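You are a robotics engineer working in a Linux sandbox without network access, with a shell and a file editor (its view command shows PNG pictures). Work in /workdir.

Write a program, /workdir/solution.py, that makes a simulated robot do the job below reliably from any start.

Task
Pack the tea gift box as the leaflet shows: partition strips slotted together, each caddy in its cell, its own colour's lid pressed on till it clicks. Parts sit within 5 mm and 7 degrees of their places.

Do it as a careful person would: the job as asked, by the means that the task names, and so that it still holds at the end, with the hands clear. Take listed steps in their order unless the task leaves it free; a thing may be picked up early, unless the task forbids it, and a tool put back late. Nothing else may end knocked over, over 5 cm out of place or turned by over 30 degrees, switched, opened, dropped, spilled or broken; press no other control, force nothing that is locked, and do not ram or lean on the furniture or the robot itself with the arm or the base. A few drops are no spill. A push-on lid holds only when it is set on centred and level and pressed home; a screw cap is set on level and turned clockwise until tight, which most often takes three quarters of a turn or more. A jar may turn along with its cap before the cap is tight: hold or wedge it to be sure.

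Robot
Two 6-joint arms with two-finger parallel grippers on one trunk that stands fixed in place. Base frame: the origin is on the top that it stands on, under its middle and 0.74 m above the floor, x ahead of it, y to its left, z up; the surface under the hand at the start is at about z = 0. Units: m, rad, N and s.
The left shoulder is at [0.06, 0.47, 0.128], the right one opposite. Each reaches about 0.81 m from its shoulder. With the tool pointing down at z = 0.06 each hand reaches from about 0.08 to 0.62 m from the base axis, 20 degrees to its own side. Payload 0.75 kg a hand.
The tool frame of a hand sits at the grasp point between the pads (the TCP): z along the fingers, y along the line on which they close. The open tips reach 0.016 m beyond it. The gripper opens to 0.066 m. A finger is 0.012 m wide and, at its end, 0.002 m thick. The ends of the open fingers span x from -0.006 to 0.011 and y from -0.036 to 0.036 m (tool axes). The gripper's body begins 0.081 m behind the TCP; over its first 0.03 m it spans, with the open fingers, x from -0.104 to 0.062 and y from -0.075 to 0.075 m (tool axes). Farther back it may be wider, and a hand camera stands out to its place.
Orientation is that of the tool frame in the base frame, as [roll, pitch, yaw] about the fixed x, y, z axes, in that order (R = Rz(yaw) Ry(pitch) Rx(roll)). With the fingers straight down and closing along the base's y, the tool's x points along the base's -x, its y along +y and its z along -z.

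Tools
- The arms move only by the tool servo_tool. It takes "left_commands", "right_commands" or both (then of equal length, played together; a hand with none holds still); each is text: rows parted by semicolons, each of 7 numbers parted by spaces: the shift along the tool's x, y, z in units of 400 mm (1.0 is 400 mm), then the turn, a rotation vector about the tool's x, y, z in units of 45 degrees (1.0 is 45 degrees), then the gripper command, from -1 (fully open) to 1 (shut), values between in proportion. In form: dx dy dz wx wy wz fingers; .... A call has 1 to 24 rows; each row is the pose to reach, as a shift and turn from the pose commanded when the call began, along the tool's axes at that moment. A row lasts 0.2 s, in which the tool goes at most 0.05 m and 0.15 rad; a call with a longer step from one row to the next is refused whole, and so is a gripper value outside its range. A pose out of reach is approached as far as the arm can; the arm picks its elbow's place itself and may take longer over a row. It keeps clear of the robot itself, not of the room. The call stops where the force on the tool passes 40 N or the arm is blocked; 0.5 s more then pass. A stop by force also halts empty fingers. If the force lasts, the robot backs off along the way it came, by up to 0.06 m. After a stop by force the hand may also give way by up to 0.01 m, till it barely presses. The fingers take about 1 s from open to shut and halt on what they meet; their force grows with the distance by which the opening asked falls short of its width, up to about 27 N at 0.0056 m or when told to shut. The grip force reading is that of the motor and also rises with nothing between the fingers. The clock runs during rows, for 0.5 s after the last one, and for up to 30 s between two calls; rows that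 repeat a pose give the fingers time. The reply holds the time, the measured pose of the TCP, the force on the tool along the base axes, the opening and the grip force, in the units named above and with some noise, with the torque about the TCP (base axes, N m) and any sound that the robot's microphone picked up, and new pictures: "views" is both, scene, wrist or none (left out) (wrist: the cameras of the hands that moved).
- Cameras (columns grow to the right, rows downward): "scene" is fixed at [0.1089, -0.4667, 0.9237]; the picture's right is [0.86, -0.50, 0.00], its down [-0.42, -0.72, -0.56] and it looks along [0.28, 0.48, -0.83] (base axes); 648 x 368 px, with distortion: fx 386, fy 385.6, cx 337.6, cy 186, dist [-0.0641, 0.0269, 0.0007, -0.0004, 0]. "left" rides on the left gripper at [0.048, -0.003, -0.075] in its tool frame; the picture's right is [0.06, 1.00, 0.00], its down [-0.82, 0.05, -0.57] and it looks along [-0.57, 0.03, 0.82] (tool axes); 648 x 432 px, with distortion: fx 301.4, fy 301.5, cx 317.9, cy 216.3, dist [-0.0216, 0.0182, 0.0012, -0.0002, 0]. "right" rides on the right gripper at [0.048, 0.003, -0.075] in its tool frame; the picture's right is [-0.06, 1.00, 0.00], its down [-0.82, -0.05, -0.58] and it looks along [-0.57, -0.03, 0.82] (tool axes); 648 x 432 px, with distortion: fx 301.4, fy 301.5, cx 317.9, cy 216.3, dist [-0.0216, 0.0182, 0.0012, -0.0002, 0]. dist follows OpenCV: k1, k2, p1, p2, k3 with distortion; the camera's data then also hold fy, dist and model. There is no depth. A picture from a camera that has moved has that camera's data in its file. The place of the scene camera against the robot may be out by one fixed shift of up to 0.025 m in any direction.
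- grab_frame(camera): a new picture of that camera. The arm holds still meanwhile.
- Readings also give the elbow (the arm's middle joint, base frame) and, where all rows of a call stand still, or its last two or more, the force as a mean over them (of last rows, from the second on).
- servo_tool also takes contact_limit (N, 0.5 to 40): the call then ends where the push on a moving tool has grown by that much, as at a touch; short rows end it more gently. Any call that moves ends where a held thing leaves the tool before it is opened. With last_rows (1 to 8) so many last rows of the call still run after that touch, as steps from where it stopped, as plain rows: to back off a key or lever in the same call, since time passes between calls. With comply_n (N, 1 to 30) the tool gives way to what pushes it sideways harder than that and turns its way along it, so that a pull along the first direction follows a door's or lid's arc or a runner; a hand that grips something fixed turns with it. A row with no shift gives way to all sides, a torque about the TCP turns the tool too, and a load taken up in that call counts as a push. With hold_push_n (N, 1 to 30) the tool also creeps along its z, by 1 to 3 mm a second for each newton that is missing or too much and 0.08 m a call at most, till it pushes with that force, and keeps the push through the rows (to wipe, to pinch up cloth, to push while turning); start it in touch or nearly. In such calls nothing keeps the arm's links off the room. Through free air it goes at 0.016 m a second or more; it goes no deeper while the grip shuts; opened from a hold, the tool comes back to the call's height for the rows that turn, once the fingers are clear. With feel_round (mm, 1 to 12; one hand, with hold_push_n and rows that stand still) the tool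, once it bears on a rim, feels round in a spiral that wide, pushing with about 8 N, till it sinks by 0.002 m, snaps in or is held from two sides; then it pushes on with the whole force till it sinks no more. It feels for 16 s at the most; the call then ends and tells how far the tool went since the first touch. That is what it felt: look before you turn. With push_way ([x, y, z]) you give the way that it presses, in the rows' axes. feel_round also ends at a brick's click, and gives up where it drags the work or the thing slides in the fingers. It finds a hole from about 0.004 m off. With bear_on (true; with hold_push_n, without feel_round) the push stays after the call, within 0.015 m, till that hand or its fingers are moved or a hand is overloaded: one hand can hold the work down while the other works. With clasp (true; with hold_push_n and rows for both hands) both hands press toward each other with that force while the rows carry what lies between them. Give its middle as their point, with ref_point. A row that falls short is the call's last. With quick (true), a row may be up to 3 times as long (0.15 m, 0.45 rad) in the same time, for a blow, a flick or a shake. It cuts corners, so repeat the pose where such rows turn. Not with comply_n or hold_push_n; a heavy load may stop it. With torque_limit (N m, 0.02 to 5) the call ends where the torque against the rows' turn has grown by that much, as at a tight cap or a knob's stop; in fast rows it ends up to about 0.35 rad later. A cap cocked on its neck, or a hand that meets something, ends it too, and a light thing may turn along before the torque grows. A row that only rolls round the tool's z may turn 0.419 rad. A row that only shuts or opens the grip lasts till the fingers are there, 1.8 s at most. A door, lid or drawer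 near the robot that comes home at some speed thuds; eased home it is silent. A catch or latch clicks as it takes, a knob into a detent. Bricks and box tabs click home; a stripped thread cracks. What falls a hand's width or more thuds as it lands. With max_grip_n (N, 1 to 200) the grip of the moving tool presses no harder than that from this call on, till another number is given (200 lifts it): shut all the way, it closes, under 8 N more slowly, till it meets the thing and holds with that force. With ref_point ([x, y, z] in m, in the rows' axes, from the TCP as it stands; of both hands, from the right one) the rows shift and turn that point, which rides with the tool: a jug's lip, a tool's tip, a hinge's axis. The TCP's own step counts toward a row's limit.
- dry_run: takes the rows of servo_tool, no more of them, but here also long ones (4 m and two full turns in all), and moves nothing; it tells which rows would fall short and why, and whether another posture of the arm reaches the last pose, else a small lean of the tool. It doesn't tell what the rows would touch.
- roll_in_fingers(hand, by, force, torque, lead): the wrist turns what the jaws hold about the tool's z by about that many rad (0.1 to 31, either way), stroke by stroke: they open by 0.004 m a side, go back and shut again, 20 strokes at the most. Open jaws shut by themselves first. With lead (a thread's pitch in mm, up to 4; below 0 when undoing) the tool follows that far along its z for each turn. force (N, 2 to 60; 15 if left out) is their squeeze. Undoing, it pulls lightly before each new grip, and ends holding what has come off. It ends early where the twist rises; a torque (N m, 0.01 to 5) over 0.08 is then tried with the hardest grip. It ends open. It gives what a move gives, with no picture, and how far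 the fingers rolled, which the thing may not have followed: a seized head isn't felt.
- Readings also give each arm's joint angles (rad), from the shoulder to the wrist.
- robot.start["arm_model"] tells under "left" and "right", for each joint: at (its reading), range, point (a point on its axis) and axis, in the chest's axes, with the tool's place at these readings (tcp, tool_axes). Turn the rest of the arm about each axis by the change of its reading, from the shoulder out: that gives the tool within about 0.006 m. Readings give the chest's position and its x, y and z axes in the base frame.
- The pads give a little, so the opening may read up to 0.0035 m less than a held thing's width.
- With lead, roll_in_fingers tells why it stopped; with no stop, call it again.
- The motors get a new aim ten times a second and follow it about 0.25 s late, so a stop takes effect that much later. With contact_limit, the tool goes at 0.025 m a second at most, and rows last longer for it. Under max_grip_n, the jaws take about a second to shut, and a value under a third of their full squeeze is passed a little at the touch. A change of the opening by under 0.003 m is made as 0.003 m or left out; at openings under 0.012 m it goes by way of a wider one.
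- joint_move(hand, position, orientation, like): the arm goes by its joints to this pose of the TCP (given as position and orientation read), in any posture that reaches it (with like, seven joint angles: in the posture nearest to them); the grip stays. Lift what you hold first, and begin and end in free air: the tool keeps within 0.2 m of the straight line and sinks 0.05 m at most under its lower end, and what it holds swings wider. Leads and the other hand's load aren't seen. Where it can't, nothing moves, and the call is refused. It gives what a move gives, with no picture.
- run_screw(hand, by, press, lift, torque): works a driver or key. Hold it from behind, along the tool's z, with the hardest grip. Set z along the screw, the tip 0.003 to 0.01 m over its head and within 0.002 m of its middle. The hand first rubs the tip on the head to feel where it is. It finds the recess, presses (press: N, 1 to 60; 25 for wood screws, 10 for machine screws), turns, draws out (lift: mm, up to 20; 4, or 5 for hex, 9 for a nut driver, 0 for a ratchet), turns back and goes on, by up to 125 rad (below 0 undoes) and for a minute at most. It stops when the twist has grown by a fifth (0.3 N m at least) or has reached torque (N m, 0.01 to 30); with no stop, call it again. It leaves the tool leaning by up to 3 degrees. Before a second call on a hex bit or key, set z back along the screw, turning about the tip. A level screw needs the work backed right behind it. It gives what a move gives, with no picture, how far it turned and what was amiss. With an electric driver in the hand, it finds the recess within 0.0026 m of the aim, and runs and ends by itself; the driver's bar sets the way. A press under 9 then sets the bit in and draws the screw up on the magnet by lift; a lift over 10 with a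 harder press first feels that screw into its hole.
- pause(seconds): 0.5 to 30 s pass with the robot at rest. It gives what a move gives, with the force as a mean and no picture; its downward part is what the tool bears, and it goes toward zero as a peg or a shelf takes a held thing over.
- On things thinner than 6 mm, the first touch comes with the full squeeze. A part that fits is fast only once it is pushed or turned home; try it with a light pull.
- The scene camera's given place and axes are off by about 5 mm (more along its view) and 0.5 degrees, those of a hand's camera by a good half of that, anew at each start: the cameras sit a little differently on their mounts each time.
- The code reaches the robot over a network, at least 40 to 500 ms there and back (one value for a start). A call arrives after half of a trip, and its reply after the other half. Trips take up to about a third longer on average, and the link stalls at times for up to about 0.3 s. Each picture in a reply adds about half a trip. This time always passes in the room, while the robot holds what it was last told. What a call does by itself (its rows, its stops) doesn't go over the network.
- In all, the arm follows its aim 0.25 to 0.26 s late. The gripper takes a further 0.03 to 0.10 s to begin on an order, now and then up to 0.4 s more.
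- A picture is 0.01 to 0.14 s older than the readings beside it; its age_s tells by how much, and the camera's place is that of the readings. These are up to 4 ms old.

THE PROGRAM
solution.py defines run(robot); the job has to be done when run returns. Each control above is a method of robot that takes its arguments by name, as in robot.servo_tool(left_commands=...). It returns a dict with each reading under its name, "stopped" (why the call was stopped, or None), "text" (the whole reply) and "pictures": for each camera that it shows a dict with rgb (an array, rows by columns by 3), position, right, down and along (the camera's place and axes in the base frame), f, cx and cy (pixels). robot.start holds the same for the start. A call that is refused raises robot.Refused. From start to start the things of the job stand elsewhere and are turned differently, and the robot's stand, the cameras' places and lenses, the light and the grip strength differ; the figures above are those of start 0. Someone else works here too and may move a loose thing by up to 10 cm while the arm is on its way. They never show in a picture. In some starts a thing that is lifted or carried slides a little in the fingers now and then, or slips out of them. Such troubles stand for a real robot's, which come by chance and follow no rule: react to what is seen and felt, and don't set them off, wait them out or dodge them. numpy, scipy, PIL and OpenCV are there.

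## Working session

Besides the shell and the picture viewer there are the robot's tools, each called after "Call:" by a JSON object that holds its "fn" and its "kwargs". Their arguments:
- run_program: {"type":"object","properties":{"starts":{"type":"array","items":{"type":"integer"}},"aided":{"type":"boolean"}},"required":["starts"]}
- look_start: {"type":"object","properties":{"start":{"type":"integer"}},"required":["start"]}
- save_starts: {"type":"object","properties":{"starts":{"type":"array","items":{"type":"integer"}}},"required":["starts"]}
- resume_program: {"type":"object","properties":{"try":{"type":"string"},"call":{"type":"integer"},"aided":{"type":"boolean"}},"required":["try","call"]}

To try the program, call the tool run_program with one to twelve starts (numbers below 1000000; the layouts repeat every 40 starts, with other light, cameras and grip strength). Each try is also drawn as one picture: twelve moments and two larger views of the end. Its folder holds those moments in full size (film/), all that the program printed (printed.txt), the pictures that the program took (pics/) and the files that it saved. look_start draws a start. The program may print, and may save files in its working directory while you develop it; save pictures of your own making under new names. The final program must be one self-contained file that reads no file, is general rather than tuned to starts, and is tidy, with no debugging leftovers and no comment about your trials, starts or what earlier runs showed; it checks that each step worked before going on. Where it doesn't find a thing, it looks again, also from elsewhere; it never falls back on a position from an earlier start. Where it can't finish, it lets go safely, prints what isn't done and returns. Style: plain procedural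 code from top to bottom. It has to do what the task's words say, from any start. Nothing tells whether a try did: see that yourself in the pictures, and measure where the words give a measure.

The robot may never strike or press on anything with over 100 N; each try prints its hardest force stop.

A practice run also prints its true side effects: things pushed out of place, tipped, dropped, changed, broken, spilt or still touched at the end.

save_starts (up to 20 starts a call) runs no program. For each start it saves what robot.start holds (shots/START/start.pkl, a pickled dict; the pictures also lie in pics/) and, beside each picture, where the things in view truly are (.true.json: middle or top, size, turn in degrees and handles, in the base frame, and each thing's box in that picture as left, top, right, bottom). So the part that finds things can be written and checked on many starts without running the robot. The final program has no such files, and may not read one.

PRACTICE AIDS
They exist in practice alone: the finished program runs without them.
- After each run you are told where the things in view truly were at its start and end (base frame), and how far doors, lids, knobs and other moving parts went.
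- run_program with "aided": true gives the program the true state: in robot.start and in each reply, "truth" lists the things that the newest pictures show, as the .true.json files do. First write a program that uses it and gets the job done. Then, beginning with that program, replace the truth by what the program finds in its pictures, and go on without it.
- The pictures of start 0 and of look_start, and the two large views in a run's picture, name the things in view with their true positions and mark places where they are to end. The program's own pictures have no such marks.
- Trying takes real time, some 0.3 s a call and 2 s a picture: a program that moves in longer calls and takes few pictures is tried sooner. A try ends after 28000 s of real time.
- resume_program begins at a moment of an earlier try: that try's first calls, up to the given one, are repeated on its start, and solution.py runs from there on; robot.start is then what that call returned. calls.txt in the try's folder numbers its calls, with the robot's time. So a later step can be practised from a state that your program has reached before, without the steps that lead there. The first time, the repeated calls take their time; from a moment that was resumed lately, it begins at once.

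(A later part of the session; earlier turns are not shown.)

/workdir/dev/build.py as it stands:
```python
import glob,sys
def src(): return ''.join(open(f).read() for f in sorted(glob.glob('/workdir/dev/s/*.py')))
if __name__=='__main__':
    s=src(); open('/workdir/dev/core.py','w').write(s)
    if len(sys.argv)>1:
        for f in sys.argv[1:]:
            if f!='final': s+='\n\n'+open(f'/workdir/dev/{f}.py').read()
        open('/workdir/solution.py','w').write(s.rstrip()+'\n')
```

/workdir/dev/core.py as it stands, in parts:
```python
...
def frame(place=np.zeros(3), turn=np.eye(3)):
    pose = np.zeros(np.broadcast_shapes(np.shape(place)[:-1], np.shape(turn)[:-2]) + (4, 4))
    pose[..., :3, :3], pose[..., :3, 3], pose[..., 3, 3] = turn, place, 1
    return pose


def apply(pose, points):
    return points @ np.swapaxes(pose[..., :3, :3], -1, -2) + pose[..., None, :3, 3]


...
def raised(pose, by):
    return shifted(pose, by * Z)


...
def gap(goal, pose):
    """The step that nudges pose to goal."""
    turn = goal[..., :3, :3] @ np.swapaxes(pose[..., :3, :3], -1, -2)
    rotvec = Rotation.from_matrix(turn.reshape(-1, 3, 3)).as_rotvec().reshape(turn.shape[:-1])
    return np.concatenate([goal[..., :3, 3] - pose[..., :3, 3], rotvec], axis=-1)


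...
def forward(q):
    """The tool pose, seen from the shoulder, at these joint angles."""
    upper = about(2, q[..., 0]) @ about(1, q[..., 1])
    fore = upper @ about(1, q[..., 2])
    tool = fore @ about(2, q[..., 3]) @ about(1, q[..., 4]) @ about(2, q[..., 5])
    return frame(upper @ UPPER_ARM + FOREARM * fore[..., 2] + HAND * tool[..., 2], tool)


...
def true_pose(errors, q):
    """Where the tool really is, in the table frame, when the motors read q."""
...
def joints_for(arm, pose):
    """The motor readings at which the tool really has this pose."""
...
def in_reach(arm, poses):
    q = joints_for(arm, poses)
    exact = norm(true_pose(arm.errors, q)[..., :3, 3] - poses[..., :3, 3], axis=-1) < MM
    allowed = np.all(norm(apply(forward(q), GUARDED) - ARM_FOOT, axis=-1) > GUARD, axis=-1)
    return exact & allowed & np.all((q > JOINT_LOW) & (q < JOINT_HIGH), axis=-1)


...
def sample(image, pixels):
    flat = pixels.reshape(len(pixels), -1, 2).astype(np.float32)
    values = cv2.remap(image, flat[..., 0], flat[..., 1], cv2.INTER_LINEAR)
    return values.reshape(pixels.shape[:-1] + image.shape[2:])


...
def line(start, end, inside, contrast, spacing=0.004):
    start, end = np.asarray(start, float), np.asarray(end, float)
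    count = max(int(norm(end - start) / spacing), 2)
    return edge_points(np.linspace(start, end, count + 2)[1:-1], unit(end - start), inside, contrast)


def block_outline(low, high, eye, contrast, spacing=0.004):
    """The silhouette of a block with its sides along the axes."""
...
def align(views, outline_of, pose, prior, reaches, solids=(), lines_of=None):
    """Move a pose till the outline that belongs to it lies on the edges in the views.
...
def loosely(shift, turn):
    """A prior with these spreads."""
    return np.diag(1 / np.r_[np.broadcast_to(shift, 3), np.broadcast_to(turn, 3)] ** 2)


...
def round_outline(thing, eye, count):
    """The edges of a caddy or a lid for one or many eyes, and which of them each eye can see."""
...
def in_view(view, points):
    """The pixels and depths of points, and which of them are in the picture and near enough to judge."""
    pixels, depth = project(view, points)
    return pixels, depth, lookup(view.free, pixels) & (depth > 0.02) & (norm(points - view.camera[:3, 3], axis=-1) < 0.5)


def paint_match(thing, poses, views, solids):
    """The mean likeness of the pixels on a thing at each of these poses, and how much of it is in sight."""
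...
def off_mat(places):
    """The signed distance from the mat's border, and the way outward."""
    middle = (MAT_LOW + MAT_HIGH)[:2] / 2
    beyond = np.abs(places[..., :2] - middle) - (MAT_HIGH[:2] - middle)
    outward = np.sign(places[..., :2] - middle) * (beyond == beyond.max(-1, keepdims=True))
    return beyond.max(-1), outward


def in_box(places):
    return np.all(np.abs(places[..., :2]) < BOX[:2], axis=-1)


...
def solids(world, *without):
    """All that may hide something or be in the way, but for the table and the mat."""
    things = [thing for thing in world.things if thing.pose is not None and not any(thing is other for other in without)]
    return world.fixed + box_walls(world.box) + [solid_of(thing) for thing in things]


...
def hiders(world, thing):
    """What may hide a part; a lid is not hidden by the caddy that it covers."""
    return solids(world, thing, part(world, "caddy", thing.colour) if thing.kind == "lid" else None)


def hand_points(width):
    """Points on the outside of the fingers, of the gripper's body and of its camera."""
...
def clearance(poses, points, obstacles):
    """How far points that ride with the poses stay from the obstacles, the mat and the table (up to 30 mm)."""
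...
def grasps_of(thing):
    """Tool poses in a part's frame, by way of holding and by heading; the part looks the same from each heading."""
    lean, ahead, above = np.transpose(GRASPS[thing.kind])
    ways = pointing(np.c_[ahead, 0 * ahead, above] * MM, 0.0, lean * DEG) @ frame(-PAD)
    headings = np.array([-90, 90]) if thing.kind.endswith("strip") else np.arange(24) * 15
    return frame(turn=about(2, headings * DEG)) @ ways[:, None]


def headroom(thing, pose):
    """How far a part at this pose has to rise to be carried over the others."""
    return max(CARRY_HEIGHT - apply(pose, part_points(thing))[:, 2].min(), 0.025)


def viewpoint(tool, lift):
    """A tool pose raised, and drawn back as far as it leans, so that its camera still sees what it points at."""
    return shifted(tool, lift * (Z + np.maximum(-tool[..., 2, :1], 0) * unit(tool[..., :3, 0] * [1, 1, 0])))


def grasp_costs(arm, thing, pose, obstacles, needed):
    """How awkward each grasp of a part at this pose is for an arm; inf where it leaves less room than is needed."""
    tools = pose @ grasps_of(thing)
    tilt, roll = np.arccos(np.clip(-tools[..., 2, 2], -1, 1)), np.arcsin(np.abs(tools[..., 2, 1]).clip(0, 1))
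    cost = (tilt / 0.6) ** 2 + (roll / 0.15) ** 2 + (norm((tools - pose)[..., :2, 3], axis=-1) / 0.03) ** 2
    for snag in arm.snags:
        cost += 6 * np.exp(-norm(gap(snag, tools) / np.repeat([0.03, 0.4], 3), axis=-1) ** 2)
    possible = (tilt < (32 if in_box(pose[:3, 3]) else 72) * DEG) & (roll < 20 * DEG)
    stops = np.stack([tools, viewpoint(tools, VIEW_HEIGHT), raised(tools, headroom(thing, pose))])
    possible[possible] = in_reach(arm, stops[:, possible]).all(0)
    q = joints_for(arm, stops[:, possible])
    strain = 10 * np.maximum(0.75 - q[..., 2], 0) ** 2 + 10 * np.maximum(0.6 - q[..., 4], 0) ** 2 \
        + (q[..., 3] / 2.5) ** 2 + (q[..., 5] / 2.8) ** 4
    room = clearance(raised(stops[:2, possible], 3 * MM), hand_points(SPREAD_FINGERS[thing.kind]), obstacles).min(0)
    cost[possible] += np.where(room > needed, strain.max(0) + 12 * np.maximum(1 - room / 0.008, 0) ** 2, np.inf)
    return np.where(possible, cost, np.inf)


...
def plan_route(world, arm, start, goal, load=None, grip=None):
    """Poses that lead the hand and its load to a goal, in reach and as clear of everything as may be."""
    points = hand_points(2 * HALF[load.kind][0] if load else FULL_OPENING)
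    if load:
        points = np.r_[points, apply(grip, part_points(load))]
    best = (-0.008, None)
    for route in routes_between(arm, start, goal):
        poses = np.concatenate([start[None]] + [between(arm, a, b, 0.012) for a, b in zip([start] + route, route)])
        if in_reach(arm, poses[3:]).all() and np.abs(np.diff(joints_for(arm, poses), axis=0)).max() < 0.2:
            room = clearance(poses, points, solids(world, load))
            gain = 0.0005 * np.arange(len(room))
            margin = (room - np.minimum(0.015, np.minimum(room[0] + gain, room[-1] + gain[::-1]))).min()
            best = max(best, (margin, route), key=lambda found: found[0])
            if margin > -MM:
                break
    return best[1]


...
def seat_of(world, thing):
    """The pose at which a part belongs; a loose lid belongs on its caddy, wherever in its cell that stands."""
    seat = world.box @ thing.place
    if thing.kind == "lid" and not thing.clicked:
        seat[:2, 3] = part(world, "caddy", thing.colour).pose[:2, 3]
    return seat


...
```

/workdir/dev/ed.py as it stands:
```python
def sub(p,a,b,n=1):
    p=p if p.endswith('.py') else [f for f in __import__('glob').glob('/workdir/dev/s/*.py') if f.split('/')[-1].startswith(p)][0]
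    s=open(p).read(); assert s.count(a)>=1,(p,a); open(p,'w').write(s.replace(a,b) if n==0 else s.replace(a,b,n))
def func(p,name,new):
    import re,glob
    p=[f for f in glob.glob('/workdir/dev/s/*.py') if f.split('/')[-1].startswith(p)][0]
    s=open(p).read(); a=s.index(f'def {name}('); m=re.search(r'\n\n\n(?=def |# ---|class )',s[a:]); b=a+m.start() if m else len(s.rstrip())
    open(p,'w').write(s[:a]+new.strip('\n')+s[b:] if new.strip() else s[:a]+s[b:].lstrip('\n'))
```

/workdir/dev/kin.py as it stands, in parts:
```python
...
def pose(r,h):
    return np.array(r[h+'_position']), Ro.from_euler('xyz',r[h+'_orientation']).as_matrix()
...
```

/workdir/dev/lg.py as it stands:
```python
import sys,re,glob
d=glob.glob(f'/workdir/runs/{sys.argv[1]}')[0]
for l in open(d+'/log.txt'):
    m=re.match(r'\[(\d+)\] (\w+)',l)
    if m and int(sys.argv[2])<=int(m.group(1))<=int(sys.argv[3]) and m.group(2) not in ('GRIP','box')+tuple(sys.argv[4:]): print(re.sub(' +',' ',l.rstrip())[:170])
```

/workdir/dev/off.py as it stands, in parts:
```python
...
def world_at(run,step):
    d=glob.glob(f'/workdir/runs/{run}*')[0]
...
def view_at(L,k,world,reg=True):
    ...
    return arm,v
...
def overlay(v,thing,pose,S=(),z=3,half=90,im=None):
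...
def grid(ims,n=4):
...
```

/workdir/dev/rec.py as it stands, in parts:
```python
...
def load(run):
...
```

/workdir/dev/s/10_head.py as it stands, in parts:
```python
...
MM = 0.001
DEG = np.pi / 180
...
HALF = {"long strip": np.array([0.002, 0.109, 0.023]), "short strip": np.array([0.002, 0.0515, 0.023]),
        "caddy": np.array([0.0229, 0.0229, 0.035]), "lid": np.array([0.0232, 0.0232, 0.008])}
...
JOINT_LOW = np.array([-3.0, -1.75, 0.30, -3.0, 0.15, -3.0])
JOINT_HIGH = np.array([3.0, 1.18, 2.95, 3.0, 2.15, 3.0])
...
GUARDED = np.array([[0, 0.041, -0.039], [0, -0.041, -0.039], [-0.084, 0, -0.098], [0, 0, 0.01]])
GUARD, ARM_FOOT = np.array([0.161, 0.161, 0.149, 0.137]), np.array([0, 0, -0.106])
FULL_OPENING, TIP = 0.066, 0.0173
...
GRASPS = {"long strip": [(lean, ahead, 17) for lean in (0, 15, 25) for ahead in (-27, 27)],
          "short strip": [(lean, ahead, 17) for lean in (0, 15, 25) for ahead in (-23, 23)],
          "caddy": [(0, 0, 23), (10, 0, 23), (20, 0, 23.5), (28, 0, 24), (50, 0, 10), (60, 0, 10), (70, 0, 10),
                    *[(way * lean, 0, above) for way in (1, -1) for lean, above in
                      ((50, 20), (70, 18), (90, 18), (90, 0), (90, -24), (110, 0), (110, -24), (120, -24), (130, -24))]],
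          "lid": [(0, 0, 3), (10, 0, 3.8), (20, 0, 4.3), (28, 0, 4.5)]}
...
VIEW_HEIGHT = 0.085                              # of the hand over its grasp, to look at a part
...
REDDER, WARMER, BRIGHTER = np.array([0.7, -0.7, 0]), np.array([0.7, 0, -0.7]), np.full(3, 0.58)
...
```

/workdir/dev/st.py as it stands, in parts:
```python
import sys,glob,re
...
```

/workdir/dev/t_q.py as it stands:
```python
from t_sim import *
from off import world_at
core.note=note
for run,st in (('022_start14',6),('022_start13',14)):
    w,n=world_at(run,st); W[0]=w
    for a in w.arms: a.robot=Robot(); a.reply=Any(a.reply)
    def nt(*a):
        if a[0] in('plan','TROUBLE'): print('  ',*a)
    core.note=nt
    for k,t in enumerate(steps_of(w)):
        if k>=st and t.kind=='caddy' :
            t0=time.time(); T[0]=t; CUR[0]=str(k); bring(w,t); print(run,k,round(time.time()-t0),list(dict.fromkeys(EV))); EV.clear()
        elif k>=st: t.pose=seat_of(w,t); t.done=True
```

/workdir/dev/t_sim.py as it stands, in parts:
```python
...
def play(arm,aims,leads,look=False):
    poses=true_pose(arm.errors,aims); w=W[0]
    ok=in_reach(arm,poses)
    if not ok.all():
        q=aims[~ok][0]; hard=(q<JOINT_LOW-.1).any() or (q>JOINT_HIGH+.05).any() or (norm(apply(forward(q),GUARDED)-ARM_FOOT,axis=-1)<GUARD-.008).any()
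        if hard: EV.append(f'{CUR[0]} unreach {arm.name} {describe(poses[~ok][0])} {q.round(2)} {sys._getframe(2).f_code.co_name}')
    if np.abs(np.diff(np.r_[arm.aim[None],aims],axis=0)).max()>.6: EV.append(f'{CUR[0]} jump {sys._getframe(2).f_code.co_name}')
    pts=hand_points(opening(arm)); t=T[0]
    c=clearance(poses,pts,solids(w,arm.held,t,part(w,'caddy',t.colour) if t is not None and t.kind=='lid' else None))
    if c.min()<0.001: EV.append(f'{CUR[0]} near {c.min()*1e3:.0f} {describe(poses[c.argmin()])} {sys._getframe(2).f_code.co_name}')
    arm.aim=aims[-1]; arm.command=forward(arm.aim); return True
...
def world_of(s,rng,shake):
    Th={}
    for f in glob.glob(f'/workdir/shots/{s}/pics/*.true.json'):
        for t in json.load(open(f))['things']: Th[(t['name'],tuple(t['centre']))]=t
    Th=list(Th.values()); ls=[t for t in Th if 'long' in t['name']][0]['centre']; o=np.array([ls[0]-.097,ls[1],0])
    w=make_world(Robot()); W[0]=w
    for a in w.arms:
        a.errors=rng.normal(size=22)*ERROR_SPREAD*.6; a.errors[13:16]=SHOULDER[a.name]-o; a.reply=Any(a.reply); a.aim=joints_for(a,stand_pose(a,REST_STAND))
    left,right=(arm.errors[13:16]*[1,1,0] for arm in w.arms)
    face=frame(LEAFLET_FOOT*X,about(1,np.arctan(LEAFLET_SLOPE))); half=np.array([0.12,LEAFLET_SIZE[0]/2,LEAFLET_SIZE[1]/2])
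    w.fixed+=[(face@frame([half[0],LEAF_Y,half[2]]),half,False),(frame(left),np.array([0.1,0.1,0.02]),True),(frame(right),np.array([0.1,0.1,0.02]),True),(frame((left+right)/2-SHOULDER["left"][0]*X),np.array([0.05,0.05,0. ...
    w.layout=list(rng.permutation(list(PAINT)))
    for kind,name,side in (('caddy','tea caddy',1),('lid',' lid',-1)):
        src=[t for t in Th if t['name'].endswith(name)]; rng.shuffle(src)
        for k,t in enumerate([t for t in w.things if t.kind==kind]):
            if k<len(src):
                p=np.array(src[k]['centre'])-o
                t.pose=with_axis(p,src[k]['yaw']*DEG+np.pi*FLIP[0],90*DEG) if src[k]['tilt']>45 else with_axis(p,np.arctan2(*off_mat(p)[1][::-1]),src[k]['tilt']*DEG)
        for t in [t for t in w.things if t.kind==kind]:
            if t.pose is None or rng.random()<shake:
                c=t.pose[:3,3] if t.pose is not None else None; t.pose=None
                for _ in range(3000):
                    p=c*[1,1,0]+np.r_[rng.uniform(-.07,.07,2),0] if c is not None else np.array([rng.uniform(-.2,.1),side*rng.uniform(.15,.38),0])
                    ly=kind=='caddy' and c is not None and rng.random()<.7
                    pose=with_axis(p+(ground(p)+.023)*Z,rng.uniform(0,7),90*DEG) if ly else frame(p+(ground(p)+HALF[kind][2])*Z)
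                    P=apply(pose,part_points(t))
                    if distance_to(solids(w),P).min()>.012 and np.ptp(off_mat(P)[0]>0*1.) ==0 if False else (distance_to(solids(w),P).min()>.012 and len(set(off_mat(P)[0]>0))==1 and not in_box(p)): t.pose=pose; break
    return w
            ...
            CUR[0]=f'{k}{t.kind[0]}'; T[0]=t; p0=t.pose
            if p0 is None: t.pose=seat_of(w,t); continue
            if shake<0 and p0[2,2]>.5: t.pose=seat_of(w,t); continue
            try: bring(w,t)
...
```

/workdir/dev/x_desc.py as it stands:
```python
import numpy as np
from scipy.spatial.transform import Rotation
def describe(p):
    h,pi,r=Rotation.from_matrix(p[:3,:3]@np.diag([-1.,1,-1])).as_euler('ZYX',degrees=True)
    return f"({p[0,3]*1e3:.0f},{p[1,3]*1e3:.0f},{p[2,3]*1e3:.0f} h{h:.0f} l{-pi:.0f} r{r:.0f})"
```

```bash
cd /workdir/dev; python - <<'E'
from ed import *
sub('10','''                    *[(way * lean, 0, above) for way in (1, -1) for lean, above in
                      ((50, 20), (70, 18), (90, 18), (90, 0), (90, -24), (110, 0), (110, -24), (120, -24), (130, -24))]],''','''                    *[(way * lean, way * ahead, above) for way in (1, -1) for lean, ahead, above in
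                      ((50, 0, 20), (65, -4, 18), (90, -4, 18), (90, 0, 0), (110, 0, 0), (90, -4, -24), (110, -4, -24),
                       (120, -4, -24), (130, -4, -24))]],''')
sub('70','(roll < 20 * DEG)','(roll < 32 * DEG)')
sub('t_sim.py',"src[k]['yaw']*DEG+","(src[k]['yaw']+90)*DEG+")
sub('t_sim.py',"t.pose=seat_of(w,t); continue\n            try","t.pose=seat_of(w,t); t.done=True; continue\n            try")
sub('t_sim.py',"if shake<0 and p0[2,2]>.5:","if shake<0 and p0[2,2]>.5 and (t.kind!='caddy' or k<12 or 1):")
E
python build.py; python t_q.py 2>&1 | tail -22 | cut -c1-200;  L="2 4 5 7 9 11 12 13 14 16 19 20 22 23 24 25 28 31 34 35 37 38"; (time python t_sim.py -1 0 $L) > /tmp/a1.txt 2>&1 & python t_sim.py -1 1 $L > /tmp/a2.txt 2>&1; wait; cat /tmp/a1.txt /tmp/a2.txt | cut -c1-150 | head -60
```

```text
   plan caddy yellow left (-100,150,76 h-60 l20 r0) (27,-28,81 h-60 l20 r0)
022_start14 6 11 []
   plan caddy green left (51,171,76 h-30 l28 r0) (26,-80,81 h-60 l28 r0)
022_start14 7 0 []
   plan caddy white left (58,318,75 h-15 l0 r-0) (-23,79,80 h-30 l0 r0)
022_start14 12 0 []
   plan caddy blue left (-21,179,76 h-45 l20 r0) (-27,27,81 h45 l20 r-0)
022_start14 13 0 []
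   plan caddy purple left (-151,401,32 h-98 l-17 r-32) (-122,278,42 h-135 l-20 r0)
   plan caddy purple left (-87,313,36 h45 l-40 r-0) (-105,101,62 h-15 l50 r0)
   plan caddy purple right (-100,100,76 h60 l20 r-0) (-27,-27,81 h45 l20 r-0)
022_start14 14 15 []
   plan caddy black left (-217,255,28 h4 l-40 r0) (-155,101,62 h-15 l50 r-0)
   plan caddy black right (-150,100,76 h75 l20 r0) (-27,-81,81 h45 l20 r-0)
022_start14 15 8 []
   plan caddy black left (-224,263,67 h-60 l0 r0) (3,349,75 h-15 l-0 r0)
   plan caddy purple left (-251,311,27 h179 l-40 r-0) (-105,99,62 h15 l50 r0)
   plan caddy purple right (-100,100,76 h60 l20 r0) (-28,-28,81 h45 l20 r-0)
022_start13 14 8 ['14 near -1 (-224,263,67 h-60 l0 r0) pick']
   plan caddy black left (3,349,75 h-15 l-0 r0) (-98,97,75 h-60 l-0 r0)
   plan caddy black right (-100,100,76 h60 l20 r0) (-28,-82,81 h45 l20 r-0)
022_start13 15 6 []
14 moves 4 13s 
   15c no hand can take it there right (-100,100,76 h75 l20 r0) (-27,-27,81 h45 l20 r0) 
   15c HOPELESS at [-158.  431.   23.] ax [ 0.05 -1.    0.  ]

real	3m58.748s
user	3m54.785s
sys	0m2.596s
13 moves 3 6s 
   7c near -1 (-224,262,67 h-60 l-0 r-0) pick
14 moves 5 20s 
   15c no hand can take it there right (-100,100,76 h75 l20 r0) (-27,-27,81 h45 l20 r0) 
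   15c HOPELESS at [-158.  431.   23.] ax [-0.05  1.    0.  ]
```

```bash
cd /workdir/dev; python - <<'E'
from ed import *
sub('10','np.array([0.161, 0.161, 0.149, 0.137])','np.array([0.151, 0.151, 0.139, 0.127])')
func('20','in_reach','''
def body_room(q):
    """How far the hand is from where the robot would stop it for coming too near its own arm."""
    return (norm(apply(forward(q), GUARDED) - ARM_FOOT, axis=-1) - GUARD).min(-1)


def in_reach(arm, poses):
    q = joints_for(arm, poses)
    exact = norm(true_pose(arm.errors, q)[..., :3, 3] - poses[..., :3, 3], axis=-1) < MM
    return exact & (body_room(q) > 0) & np.all((q > JOINT_LOW) & (q < JOINT_HIGH), axis=-1)
''')
sub('70','''        + (q[..., 3] / 2.5) ** 2 + (q[..., 5] / 2.8) ** 4''','''        + (q[..., 3] / 2.5) ** 2 + (q[..., 5] / 2.8) ** 4 + 25 * np.maximum(1 - body_room(q) / 0.03, 0) ** 2''')
sub('70','''        if in_reach(arm, poses[3:]).all() and np.abs(np.diff(joints_for(arm, poses), axis=0)).max() < 0.2:
            room = clearance(poses, points, solids(world, load))''','''        q = joints_for(arm, poses)
        if in_reach(arm, poses[3:]).all() and np.abs(np.diff(q, axis=0)).max() < 0.2:
            room = np.minimum(clearance(poses, points, solids(world, load)), body_room(q) - 0.01)''')
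sub('t_sim.py',"<GUARD-.008)","<GUARD)")
E
python build.py x_dev; python t_q.py 2>&1 | grep purple | head -3; python t_sim.py -1 0 14 54 94 134;  python t_sim.py -1 1 14 54 94 134; cp /workdir/runs/022_start14/w06.pkl /workdir/tmp/r_w06.pkl; echo '{"resume":"/workdir/tmp/r_w06.pkl","skip":[7,8,9,10,11,12,13],"last":16}' > cfg.json; python -c "
from off import *; print(world_at('022_start14',6)[1])"
```

```text
   plan caddy purple left (-151,401,32 h-98 l-17 r-32) (-122,278,42 h-135 l-20 r0)
   plan caddy purple left (-87,313,36 h45 l-40 r-0) (-105,101,62 h-15 l50 r0)
   plan caddy purple right (-100,100,76 h60 l20 r-0) (-27,-27,81 h45 l20 r-0)
14 moves 5 18s 
   15c no hand can take it there right (-100,100,76 h75 l20 r0) (-27,-27,81 h45 l20 r0) 
   15c HOPELESS at [-158.  431.   23.] ax [ 0.05 -1.    0.  ]
196
```

Call:
{"fn": "resume_program", "kwargs": {"try": "022_start14", "call": 196, "aided": true}}

```text
start 14: the program ran to its end; ended at 742 s after 188 calls; force stops 0; side effects: none; picture: runs/023_start14/film.png
truly, at the start (base frame, m): long partition strip middle [0.447, 0.0, 0.031], turned -90.0 degrees; short partition strip middle [0.184, 0.0, 0.031], turned -90.0 degrees; short partition strip middle [0.222, 0.0, 0.031], turned -90.0 degrees; short partition strip middle [0.26, 0.0, 0.031], turned -90.0 degrees; tea caddy middle [0.322, 0.257, 0.043], turned 95.0 degrees; tea caddy middle [0.23, 0.203, 0.043], turned -116.0 degrees; tea caddy middle [0.526, 0.253, 0.023], turned 82.0 degrees; tea caddy middle [0.402, 0.17, 0.043], turned -102.0 degrees; tea caddy middle [0.405, 0.319, 0.043], turned 60.0 degrees; tea caddy middle [0.329, 0.178, 0.043], turned 143.0 degrees; tea caddy middle [0.192, 0.431, 0.023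], turned -177.0 degrees; tea caddy middle [0.102, 0.252, 0.023], turned -88.0 degrees; red caddy lid middle [0.322, -0.17, 0.016], turned -90.0 degrees; orange caddy lid middle [0.233, -0.133, 0.016], turned 54.0 degrees; yellow caddy lid middle [0.172, -0.214, 0.016], turned -155.0 degrees; green caddy lid middle [0.359, -0.269, 0.016], turned 111.0 degrees
truly, at the end (base frame, m): long partition strip middle [0.35, 0.0, 0.035], turned -90.0 degrees; short partition strip middle [0.351, -0.055, 0.035], turned 178.0 degrees; short partition strip middle [0.351, 0.054, 0.035], turned 0.0 degrees; short partition strip middle [0.351, 0.0, 0.035], turned 179.0 degrees; tea caddy middle [0.378, 0.079, 0.047], turned 107.0 degrees; tea caddy middle [0.377, 0.026, 0.047], turned -178.0 degrees; tea caddy middle [0.378, -0.027, 0.047], turned 115.0 degrees; tea caddy middle [0.402, 0.17, 0.043], turned -102.0 degrees; tea caddy middle [0.405, 0.319, 0.043], turned 60.0 degrees; tea caddy middle [0.329, 0.178, 0.043], turned 143.0 degrees; tea caddy middle [0.324, -0.026, 0.047], turned 20.0 degrees; tea caddy middle [0.322, -0.08, 0.047], turned 21.0 degrees; red caddy lid middle [0.322, -0.17, 0.016], turned -90.0 degrees; orange caddy lid middle [0.233, -0.133, 0.016], turned 54.0 degrees; yellow caddy lid middle [0.172, -0.214, 0.016], turned -155.0 degrees; green caddy lid middle [0.359, -0.269, 0.016], turned 111.0 degrees
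```

```bash
cd /workdir/dev; python lg.py 023_start14 196 400 hover put box | awk 'NR>=24 && NR<=44'; python st.py 023; cat > t_q2.py <<'E'
from t_sim import *
np.set_printoptions(linewidth=200,suppress=True,precision=2)
rng=np.random.default_rng(14); w=world_of(14,rng,0)
t=[t for t in w.things if abs(t.pose[1,3]-.431)<.002][0]; arm=w.arms[0]; print(arm.errors[:6]/DEG)
tools=t.pose@grasps_of(t)
for i in range(len(tools)):
  for j in range(24):
    T_=tools[i,j]
    if T_[2,2]<-.6 and abs(T_[2,1])<.6:
        st_=np.stack([T_,raised(T_,headroom(t,t.pose)),viewpoint(T_,VIEW_HEIGHT)]); q=joints_for(arm,st_)
        if body_room(q[0])>-.008: print(GRASPS['caddy'][i],describe(T_),in_reach(arm,st_)*1,q[0],(body_room(q)*1e3).round(),(clearance(raised(st_,.003),hand_points(.058),solids(w,t))*1e3).round())
E
python t_q2.py
```

```text
[267] STEP 14 caddy purple t 516 cpu 11.8
[267] plan caddy purple left (-151,401,32 h-98 l-17 r-32) (-122,328,42 h-135 l-20 r0)
[268] sight True [-0.2 0. 0.3] 85 0.847 0.691 [ 0.1 0.2 -0.2 0.1 0. -0. ]
[269] sight True [-0.2 -0. 0.3] 76 0.882 0.71 [-0.1 -0. -0.1 0.2 0. -0.1]
[274] down [ 0.6 -0.7 0.8 -0. -0.3 -0. ] 6.8 [-0.4 1.2 0.6]
[275] width 0.0447 28.5
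[278] grip 39 0.769 0.718 [ 0.8 0.1 0.2 -0. 0.1 0.1] [ 1.2 0.1 -0.1 -0. 0.1 0.1]
[281] down [-0. -0.1 -0. 0.3 0.2 -0.1] 8.2 [-1.6 0.4 -0.5]
[285] plan caddy purple left (-87,363,36 h45 l-40 r-0) (-105,149,62 h15 l50 r0)
[287] sight True [-0.3 -0.1 -0.2] 96 0.917 0.655 [-1.6 1.3 -0.2 0.2 -0.2 -0.1]
[288] sight True [-0.5 -0.1 -0.2] 96 0.948 0.645 [ 0.1 -0. -0. 0.2 -0.2 -0. ]
[294] down [ 2.2 -0.5 -0.2 0. 0.2 0.1] 5.2 [-0.4 -0.1 1. ]
[295] width 0.0444 28.5
[298] grip 69 0.725 0.7 [ 0.3 0.1 0.7 0. -0.3 -0.1] [ 0.2 0.1 0.9 0.1 -0.1 -0.1]
[301] down [ 0. -1. -0.3 -0.1 0.1 0. ] 4.5 [0.4 0.4 0.3]
[305] plan caddy purple left (-99,149,76 h-60 l10 r0) (-25,-29,80 h-45 l10 r0)
[306] sight True [-0.1 -0.1 -0. ] 96 0.802 0.669 [-1.2 -0.4 -0. -0.1 -0.1 -0. ]
[307] sight True [-0.1 -0.4 0.3] 96 0.76 0.474 [ 0. -0.1 -0.1 -0. 0. -0. ]
[312] down [-0.7 -0.4 0.1 -0.1 -0.1 -0.1] 5.5 [-0.2 0.7 -0.7]
[313] width 0.0445 28.5
[316] grip 94 0.809 0.809 [-0.5 0.1 -0. 0.1 -0. -0. ] [-0.5 0.1 0.1 0.1 -0. -0. ]
023_start14 | DONE 381 t 737 cpu 29.5 
[ 1.25 -0.88 -1.42 -7.02 -0.64  2.99]
(50, 0, 10) (-155,412,27 h-110 l-34 r-37) [0 1 1] [-0.71  0.22  2.39  0.34  1.42  0.84] [-8. 46. 38.] [-24.  30.  30.]
(50, 0, 20) (-154,403,27 h-110 l-34 r-37) [0 1 1] [-0.73  0.23  2.37  0.32  1.43  0.83] [-3. 49. 41.] [-24.  30.  30.]
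(65, -4, 18) (-151,406,32 h-100 l-21 r-32) [0 1 1] [-0.57  0.1   2.41  0.21  1.35  0.99] [-5. 46. 37.] [-10.  30.  30.]
(-50, 0, 20) (-152,408,31 h70 l34 r37) [0 1 1] [-0.73  0.22  2.37  0.34  1.44 -2.31] [-2. 52. 46.] [ 2. 30. 30.]
(-65, 4, 18) (-150,413,35 h80 l21 r32) [0 1 1] [-0.56  0.09  2.42  0.23  1.36 -2.15] [-6. 47. 43.] [ 6. 30. 30.]
```

```bash
cd /workdir/dev; python lg.py 022_start34 412 424 hover put box; grep found /workdir/runs/022_*/log.txt | python -c "
import sys,re
for l in sys.stdin: print(l.split('/')[3][4:],' '.join(f'{a}{b}' for a,b in re.findall(r\"'(\w\w\w)\w*', ([\w.]+)\",l)).replace('0.','.'))"
python - <<'E'
from ed import *
func('60','outline_of','''
def outline_of(thing, eye):
    """A part's edges in its own frame. Of a strip in the pale box, only the dark cut face on top stands out."""
    if not thing.kind.endswith("strip"):
        outline, shown = round_outline(thing, eye, 24)
        return outline[shown]
    half = HALF[thing.kind]
    if thing.pose is None or not in_box(thing.pose[:3, 3]):
        return block_outline(-half, half, eye, WARMER, 0.002)
    return np.concatenate([line(half * [side, -1, 1], half * [side, 1, 1], -side * X, -BRIGHTER, 0.002) for side in (-1, 1)])
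''')
func('60','refine','''
def refine(thing, pose, views, solids, reaches=(6, 4, 3, 2)):
    """Fit a resting thing's pose to the views; the result's score tells how well outline and paint agree."""
    if thing.kind.endswith("strip"):
        axes = np.kron(np.eye(2), pose[:3, :3])
        prior = axes @ loosely([MM, 3 * MM, 0.2 * MM], [0.1 * DEG, 0.5 * DEG, 0.5 * DEG]) @ axes.T
    elif abs(off_mat(pose[:3, 3])[0] - 0.01) < 0.03:
        prior = loosely([0.01, 0.01, 0.003], [0.12, 0.12, 0.2])
    else:
        prior = loosely([0.01, 0.01, 0.0005], [0.01, 0.01, 0.2])
    views = [view for view in views if norm(view.camera[:3, 3] - pose[:3, 3]) < 0.5]
    fit = align(views, partial(outline_of, thing), pose, prior, reaches, solids)
    paint = 1 if thing.kind.endswith("strip") else paint_match(thing, fit.pose[None], views, solids)[0][0]
    fit.score = fit.share * fit.count / (fit.count + 15) * min(1, 0.2 + 1.3 * paint)
    return fit
''')
E
python build.py; cat > t_q2.py <<'E'
from off import *
import re,off
off.OS=400; ims=[]
for run in ('022_start6','022_start8','022_start9','022_start34','022_start19'):
    L=rec.load(run); log=open(f'/workdir/runs/{run}/log.txt').read()
    for st in range(4):
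        w,n=world_at(run,st); w2,n2=world_at(run,st+1); t=w.things[st]; t2=w2.things[st]
        ks=[k for k in range(n+1,n2+1) if L[k][2].get('pictures')]; out=''
        for k,ww,tt in ((ks[0],w,t),(ks[1],w,t),(ks[-1],w2,t2)):
            arm,v=view_at(L,k,ww); f=refine(tt,tt.pose,[v],hiders(ww,tt),(6,4,3,2)); g=gap(f.pose,tt.pose).reshape(2,3)@tt.pose[:3,:3]
            out+=f" | {f.count} {f.share:.2f} {(g[0,:2]/MM).round(1)} {(g[1,1:]/DEG).round(1)}"
            if run=='022_start6' and k!=ks[0]: ims.append(overlay(v,tt,f.pose,hiders(ww,tt),half=130))
        print(run[4:],st,out)
grid(ims)
E
python t_q2.py
```

```text
[413] sight True [ 0.5 -0.1 -0.1] 56 0.696 0.549 [-0.3 -0.9 0.2 0. 0. 0. ]
[413] STEP 12 caddy white t 773 cpu 40.1
[413] plan caddy white left False (-55,453,34 h-90 l40 r-0) (-42,345,66 h-30 l-50 r0)
[415] sight True [-0.5 0.3 -0.9] 96 0.688 0.251 [ 0.2 4.8 0.4 -0.4 -0. 0.3]
[416] sight True [-0.5 0.2 -0.7] 84 0.107 0.0782 [ 2. 5.6 -0. 0. -0. -2.4]
[416] TROUBLE it is not where it was
[422] search [('caddy', 'white', (np.float64(0.8232558139534883), array([-107.6, 435.2, 23.1]), array([-0.4, 0.9, 0. ])))]
[422] plan caddy white left False (-117,456,33 h-65 l40 r0) (-91,298,66 h-15 l-50 r0)
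[423] sight True [-0.1 -0.1 -0.6] 96 0.76 0.458 [-0.3 1.6 0.2 -0.2 -0.1 0.3]
[424] sight True [-0.3 -0.1 -0.2] 96 0.854 0.387 [ 0.3 -0.2 0.2 -0. -0. -0.1]
start11 cre.89 cor.92 cye.89 cgr.61 cwh.92 cbl.66 cpu.92 cbl.87 lre.92 lor.93 lye.88 lgr.89 lwh.88 lbl.8 lpu.91 lbl.94
start13 cre.84 cor.85 cye.78 cgr.66 cwh.88 cbl.67 cpu.72 cbl.78 lre.95 lor.93 lye.8 lgr.82 lwh.9 lbl.89 lpu.88 lbl.94
start14 cre.8 cor.91 cye.9 cgr.59 cwh.94 cbl.63 cpu.86 cbl.61 lre.92 lor.89 lye.89 lgr.91 lwh.82 lbl.92 lpu.91 lbl.86
start19 cre.91 cor.77 cye.91 cgr.62 cwh.88 cbl.59 cpu.84 cbl.8 lre.93 lor.89 lye.85 lgr.93 lwh.94 lbl.91 lpu.9 lbl.92
start34 cre.84 cor.69 cye.71 cgr.53 cwh.72 cbl.68 cpu.7 cbl.65 lre.89 lor.89 lye.92 lgr.84 lwh.87 lbl.89 lpu.84 lbl.86
start6 cre.8 cor.83 cye.87 cgr.53 cwh.82 cbl.69 cpu.63 cbl.78 lre.9 lor.92 lye.91 lgr.88 lwh.72 lbl.83 lpu.85 lbl.88
start8 cre.9 cor.84 cye.92 cgr.6 cwh.86 cbl.75 cpu.61 cbl.69 lre.95 lor.93 lye.83 lgr.84 lwh.88 lbl.89 lpu.89 lbl.91
start9 cre.91 cor.9 cye.91 cgr.72 cwh.93 cbl.74 cpu.95 cbl.65 lre.94 lor.79 lye.92 lgr.9 lwh.9 lbl.92 lpu.89 lbl.9
start6 0  | 145 0.67 [0.2 0.5] [1.2 0.2] | 136 0.69 [0.5 0.5] [1.  0.4] | 186 0.38 [0.6 0. ] [0.1 0. ]
start6 1  | 135 0.49 [-0.   0.4] [0.4 0.1] | 133 0.74 [ 0.  -0.6] [0.3 0.1] | 102 0.30 [ 0.7 -0. ] [ 0.1 -0.1]
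start6 2  | 132 0.77 [-0.   1.2] [ 0.4 -0.2] | 131 0.74 [0.  1.3] [ 0.4 -0.1] | 102 0.23 [-0.2 -0. ] [-0.   0.2]
start6 3  | 90 0.83 [ 0.  -0.6] [ 0.6 -0.1] | 87 0.79 [-0.  -0.7] [ 0.5 -0.1] | 72 0.28 [-0.6 -0. ] [-0.1  0.1]
start8 0  | 146 0.71 [0.2 0. ] [ 0.9 -0.2] | 136 0.74 [ 0.4 -0.5] [ 0.8 -0.1] | 183 0.50 [-0.2 -0. ] [-0.   0.2]
start8 1  | 134 0.76 [-0.9  0.2] [ 0.4 -0.3] | 133 0.81 [-0.6  0.7] [ 0.1 -0. ] | 102 0.17 [-0.4 -0. ] [-0.   0.3]
start8 2  | 86 0.84 [-0.5 -0. ] [0.6 0. ] | 83 0.84 [-0.3  0.2] [0.4 0. ] | 68 0.38 [-0.2 -0. ] [-0.   0.2]
start8 3  | 131 0.80 [-0.  -0.7] [0.2 0.2] | 131 0.82 [ 0.2 -0.1] [0.  0.1] | 102 0.39 [-0.9 -0. ] [-0.1  0. ]
start9 0  | 184 0.54 [0.1 0. ] [0.  0.1] | 176 0.61 [0.1 0. ] [0.  0.1] | 190 0.43 [-0.1 -0. ] [-0.   0.8]
start9 1  | 131 0.66 [0. 0.] [ 0.3 -0. ] | 142 0.66 [-0.1 -1. ] [-0.1 -0.2] | 102 0.31 [-0.3 -0. ] [-0.   0.1]
start9 2  | 134 0.89 [0.2 0.5] [ 0.4 -0.1] | 133 0.86 [0.2 0.4] [ 0.4 -0. ] | 102 0.43 [0.3 0. ] [0.  0.2]
start9 3  | 148 0.74 [ 0.3 -0.6] [0.  0.1] | 148 0.74 [ 0.2 -0.5] [0.  0.1] | 102 0.19 [-0.2  0. ] [-0.  0.]
start34 0  | 147 0.61 [0.6 0.8] [1.1 0.3] | 140 0.61 [0.7 0.9] [1.1 0.2] | 188 0.44 [ 0. -0.] [ 0.  -0.3]
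start34 1  | 134 0.60 [-0.1  0.6] [0.2 0.2] | 132 0.74 [-0.1  0.2] [0.1 0.1] | 102 0.30 [1.3 0. ] [ 0.1 -0. ]
start34 2  | 148 0.61 [-0.7  1.2] [-0. -0.] | 148 0.56 [-0.5  2.2] [0.1 0.2] | 102 0.26 [-0.1  0. ] [-0.  -0.1]
start34 3  | 92 0.85 [-0.  -0.6] [ 0.5 -0.1] | 91 0.81 [-0.3  0.1] [ 0.4 -0.1] | 78 0.24 [ 0.5 -0. ] [ 0.1 -0.2]
start19 0  | 187 0.43 [ 0.1 -0. ] [ 0.  -0.2] | 133 0.71 [1.  0.8] [1.2 0.5] | 190 0.47 [ 0.2 -0. ] [ 0.  -0.3]
start19 1  | 131 0.65 [-0.2  0.2] [ 0.6 -0.2] | 131 0.61 [-0.2  1.4] [ 0.3 -0. ] | 102 0.29 [0. 0.] [0.  0.2]
start19 2  | 134 0.86 [0.1 0.5] [0.6 0.1] | 133 0.80 [0.2 0.4] [0.6 0.1] | 102 0.22 [-0.2 -0. ] [-0.   0.4]
start19 3  | 135 0.67 [-0.1 -0.5] [0.5 0.1] | 132 0.78 [-0.  -0.1] [0.3 0.1] | 102 0.29 [ 0.3 -0. ] [ 0.  -0.1]
```

View /workdir/tmp/a.png

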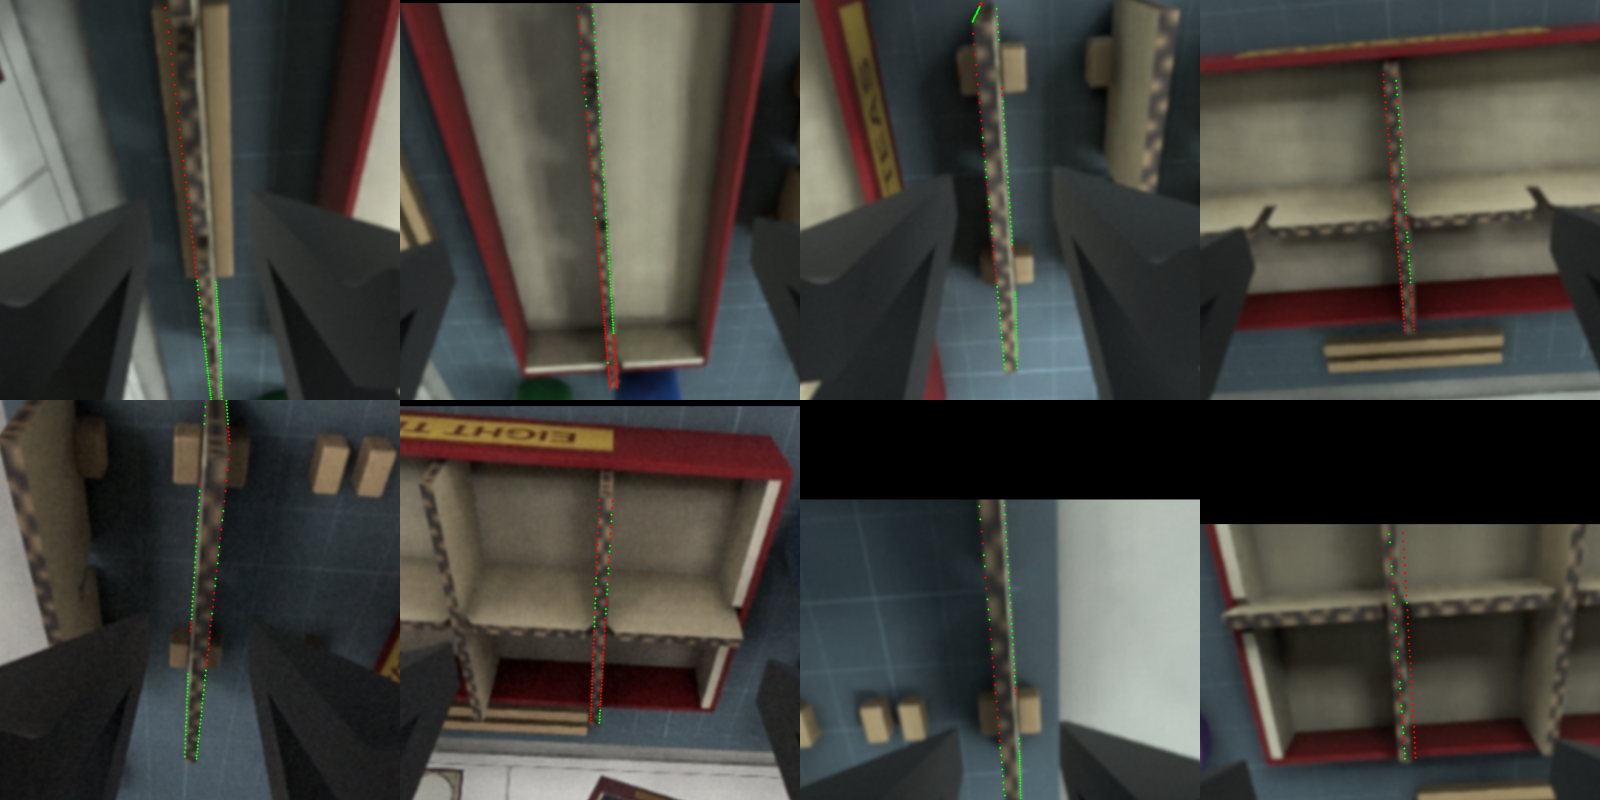

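```bash
cd /workdir/dev; python - <<'E'
from ed import *
func('60','outline_of','''
def outline_of(thing, eye):
    if thing.kind.endswith("strip"):
        return block_outline(-HALF[thing.kind], HALF[thing.kind], eye, WARMER, 0.002)
    outline, shown = round_outline(thing, eye, 24)
    return outline[shown]
''')
func('60','refine','''
def find_cut_face(thing, pose, views):
    """Shift a strip sideways to where the views show its mottled top edge; the score tells how well that stands out."""
    _, length, height = HALF[thing.kind]
    across, along = np.meshgrid(np.arange(-9, 9.1, 0.5) * MM, np.arange(-length, length, MM), indexing="ij")
    points = apply(pose, np.stack([across, along, 0 * across + height], -1))
    changes = []
    for view in views:
        pixels, _, shown = in_view(view, points)
        light = np.log(sample(view.image, pixels).mean(-1)[:, shown.all(0)] + 10)
        changes.append(np.abs(light[:, 4:] - light[:, :-4]))
    changes = np.concatenate(changes, axis=1)
    mottle = np.convolve(np.median(np.c_[changes, np.zeros((len(across), 9))], axis=1), np.full(7, 1 / 7), "same")
    score = 1 - (np.percentile(mottle, 30) + 0.01) / (mottle.max() + 0.01)
    return Record(pose=pose @ frame(across[np.argmax(mottle), 0] * X), score=score, share=score, count=changes.shape[1])


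def refine(thing, pose, views, solids, reaches=(6, 4, 3, 2)):
    """Fit a resting thing's pose to the views; the result's score tells how well outline and paint agree."""
    if thing.kind.endswith("strip") and in_box(pose[:3, 3]):
        return find_cut_face(thing, pose, views)
    if thing.kind.endswith("strip"):
        prior = loosely([MM, 3 * MM, 0.2 * MM], [0.1 * DEG, 0.5 * DEG, 0.5 * DEG])
    elif abs(off_mat(pose[:3, 3])[0] - 0.01) < 0.03:
        prior = loosely([0.01, 0.01, 0.003], [0.12, 0.12, 0.2])
    else:
        prior = loosely([0.01, 0.01, 0.0005], [0.01, 0.01, 0.2])
    views = [view for view in views if norm(view.camera[:3, 3] - pose[:3, 3]) < 0.5]
    fit = align(views, partial(outline_of, thing), pose, prior, reaches, solids)
    paint = 1 if thing.kind.endswith("strip") else paint_match(thing, fit.pose[None], views, solids)[0][0]
    fit.score = fit.share * fit.count / (fit.count + 15) * min(1, 0.2 + 1.3 * paint)
    return fit
''')
E
python build.py; cat > t_q2.py <<'E'
from off import *
import re,off
for d in sorted(glob.glob('/workdir/runs/02[02]_start*')):
    run=d.split('/')[-1]; L=rec.load(run); out=''
    for st in range(4):
        w,n=world_at(run,st); w2,n2=world_at(run,st+1); t=w.things[st]; t2=w2.things[st]
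        ks=[k for k in range(n+1,n2+1) if L[k][2].get('pictures')]
        arm,v=view_at(L,ks[-1],w2); f=refine(t2,t2.pose,[v],[]); g=find_cut_face(t2,t2.pose@frame(.025*X),[v]); h=find_cut_face(t2,t2.pose@frame(-.02*X),[v])
        arm,v=view_at(L,ks[1],w); e=find_cut_face(t,t.pose,[v])
        out+=f" | {f.score:.2f} {(inv(t2.pose)@f.pose)[0,3]*1e3:4.1f} n{g.score:.2f} {h.score:.2f} H{e.score:.2f} {(inv(t.pose)@e.pose)[0,3]*1e3:4.1f}".replace(' 0.',' .')
    print(run[4:],out)
E
python t_q2.py
```

```text
start0  | .85  .0 n0.53 .28 H0.77  1.0 | .48  1.0 n0.10 .08 H0.78  .0 | .66 -1.0 n0.11 .24 H0.84  1.0 | .63  1.0 n0.12 .19 H0.85  .0
start2  | .85 -0.5 n0.34 .30 H0.83  1.0 | .57  1.0 n0.12 .10 H0.81 -0.5 | .62  1.0 n0.15 .18 H0.79  .5 | .67  .0 n0.15 .18 H0.83  .5
start3  | .87  .0 n0.40 .30 H0.83  1.0 | .54  1.5 n0.05 .06 H0.81  .0 | .60 -0.5 n0.09 .18 H0.82  .5 | .68  1.0 n0.22 .12 H0.86  .0
start4  | .86  .5 n0.49 .23 H0.83  3.0 | .60  .5 n0.20 .15 H0.82  .0 | .60 -0.5 n0.09 .10 H0.80  .5 | .50 -0.5 n0.06 .05 H0.79  .5
start5  | .84  1.0 n0.47 .27 H0.82  1.0 | .52 -1.5 n0.22 .23 H0.80  .0 | .55 -1.0 n0.15 .16 H0.73  2.0 | .64 -0.5 n0.20 .07 H0.83  .0
start7  | .86  .0 n0.48 .19 H0.89  .0 | .56  .5 n0.21 .18 H0.81 -0.0 | .61  .0 n0.16 .11 H0.78  .5 | .68  .0 n0.12 .12 H0.83  .0
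start11  | .85  1.0 n0.43 .29 H0.86  .5 | .55  1.0 n0.19 .17 H0.79  .0 | .58  .0 n0.15 .14 H0.78  .0 | .64  .5 n0.14 .17 H0.83 -0.0
start13  | .88  .5 n0.46 .35 H0.83  1.5 | .60 -0.0 n0.18 .14 H0.79  .5 | .66  .5 n0.10 .22 H0.84  .5 | .63  .5 n0.29 .10 H0.84 -0.0
start14  | .84  .0 n0.50 .21 H0.82 -0.0 | .52 -0.0 n0.13 .21 H0.79 -0.0 | .65 -0.0 n0.18 .15 H0.78  .0 | .67 -1.0 n0.15 .15 H0.83  .0
start19  | .84  .0 n0.37 .14 H0.82  1.0 | .61  .0 n0.19 .10 H0.74  .0 | .60 -0.5 n0.11 .16 H0.79  .5 | .57  .0 n0.13 .20 H0.81 -0.0
start34  | .83  .0 n0.56 .23 H0.80  1.5 | .53  1.5 n0.25 .09 H0.80  .0 | .61  .0 n0.11 .11 H0.82 -0.5 | .68  1.0 n0.08 .17 H0.84  .0
start6  | .83  1.0 n0.42 .20 H0.79  1.0 | .45  2.0 n0.07 .10 H0.77  .5 | .60 -0.5 n0.19 .21 H0.79  .5 | .60  2.0 n0.25 .12 H0.82  .5
start8  | .82  .0 n0.47 .27 H0.85  1.0 | .52 -1.0 n0.22 .23 H0.79 -0.5 | .59  .0 n0.19 .16 H0.81  .0 | .58 -1.0 n0.22 .15 H0.82  .5
start9  | .84  1.0 n0.42 .28 H0.85 -0.0 | .62 -0.5 n0.08 .16 H0.83  .0 | .56  .0 n0.20 .08 H0.77  .5 | .53  .0 n0.10 .13 H0.85  .0
```

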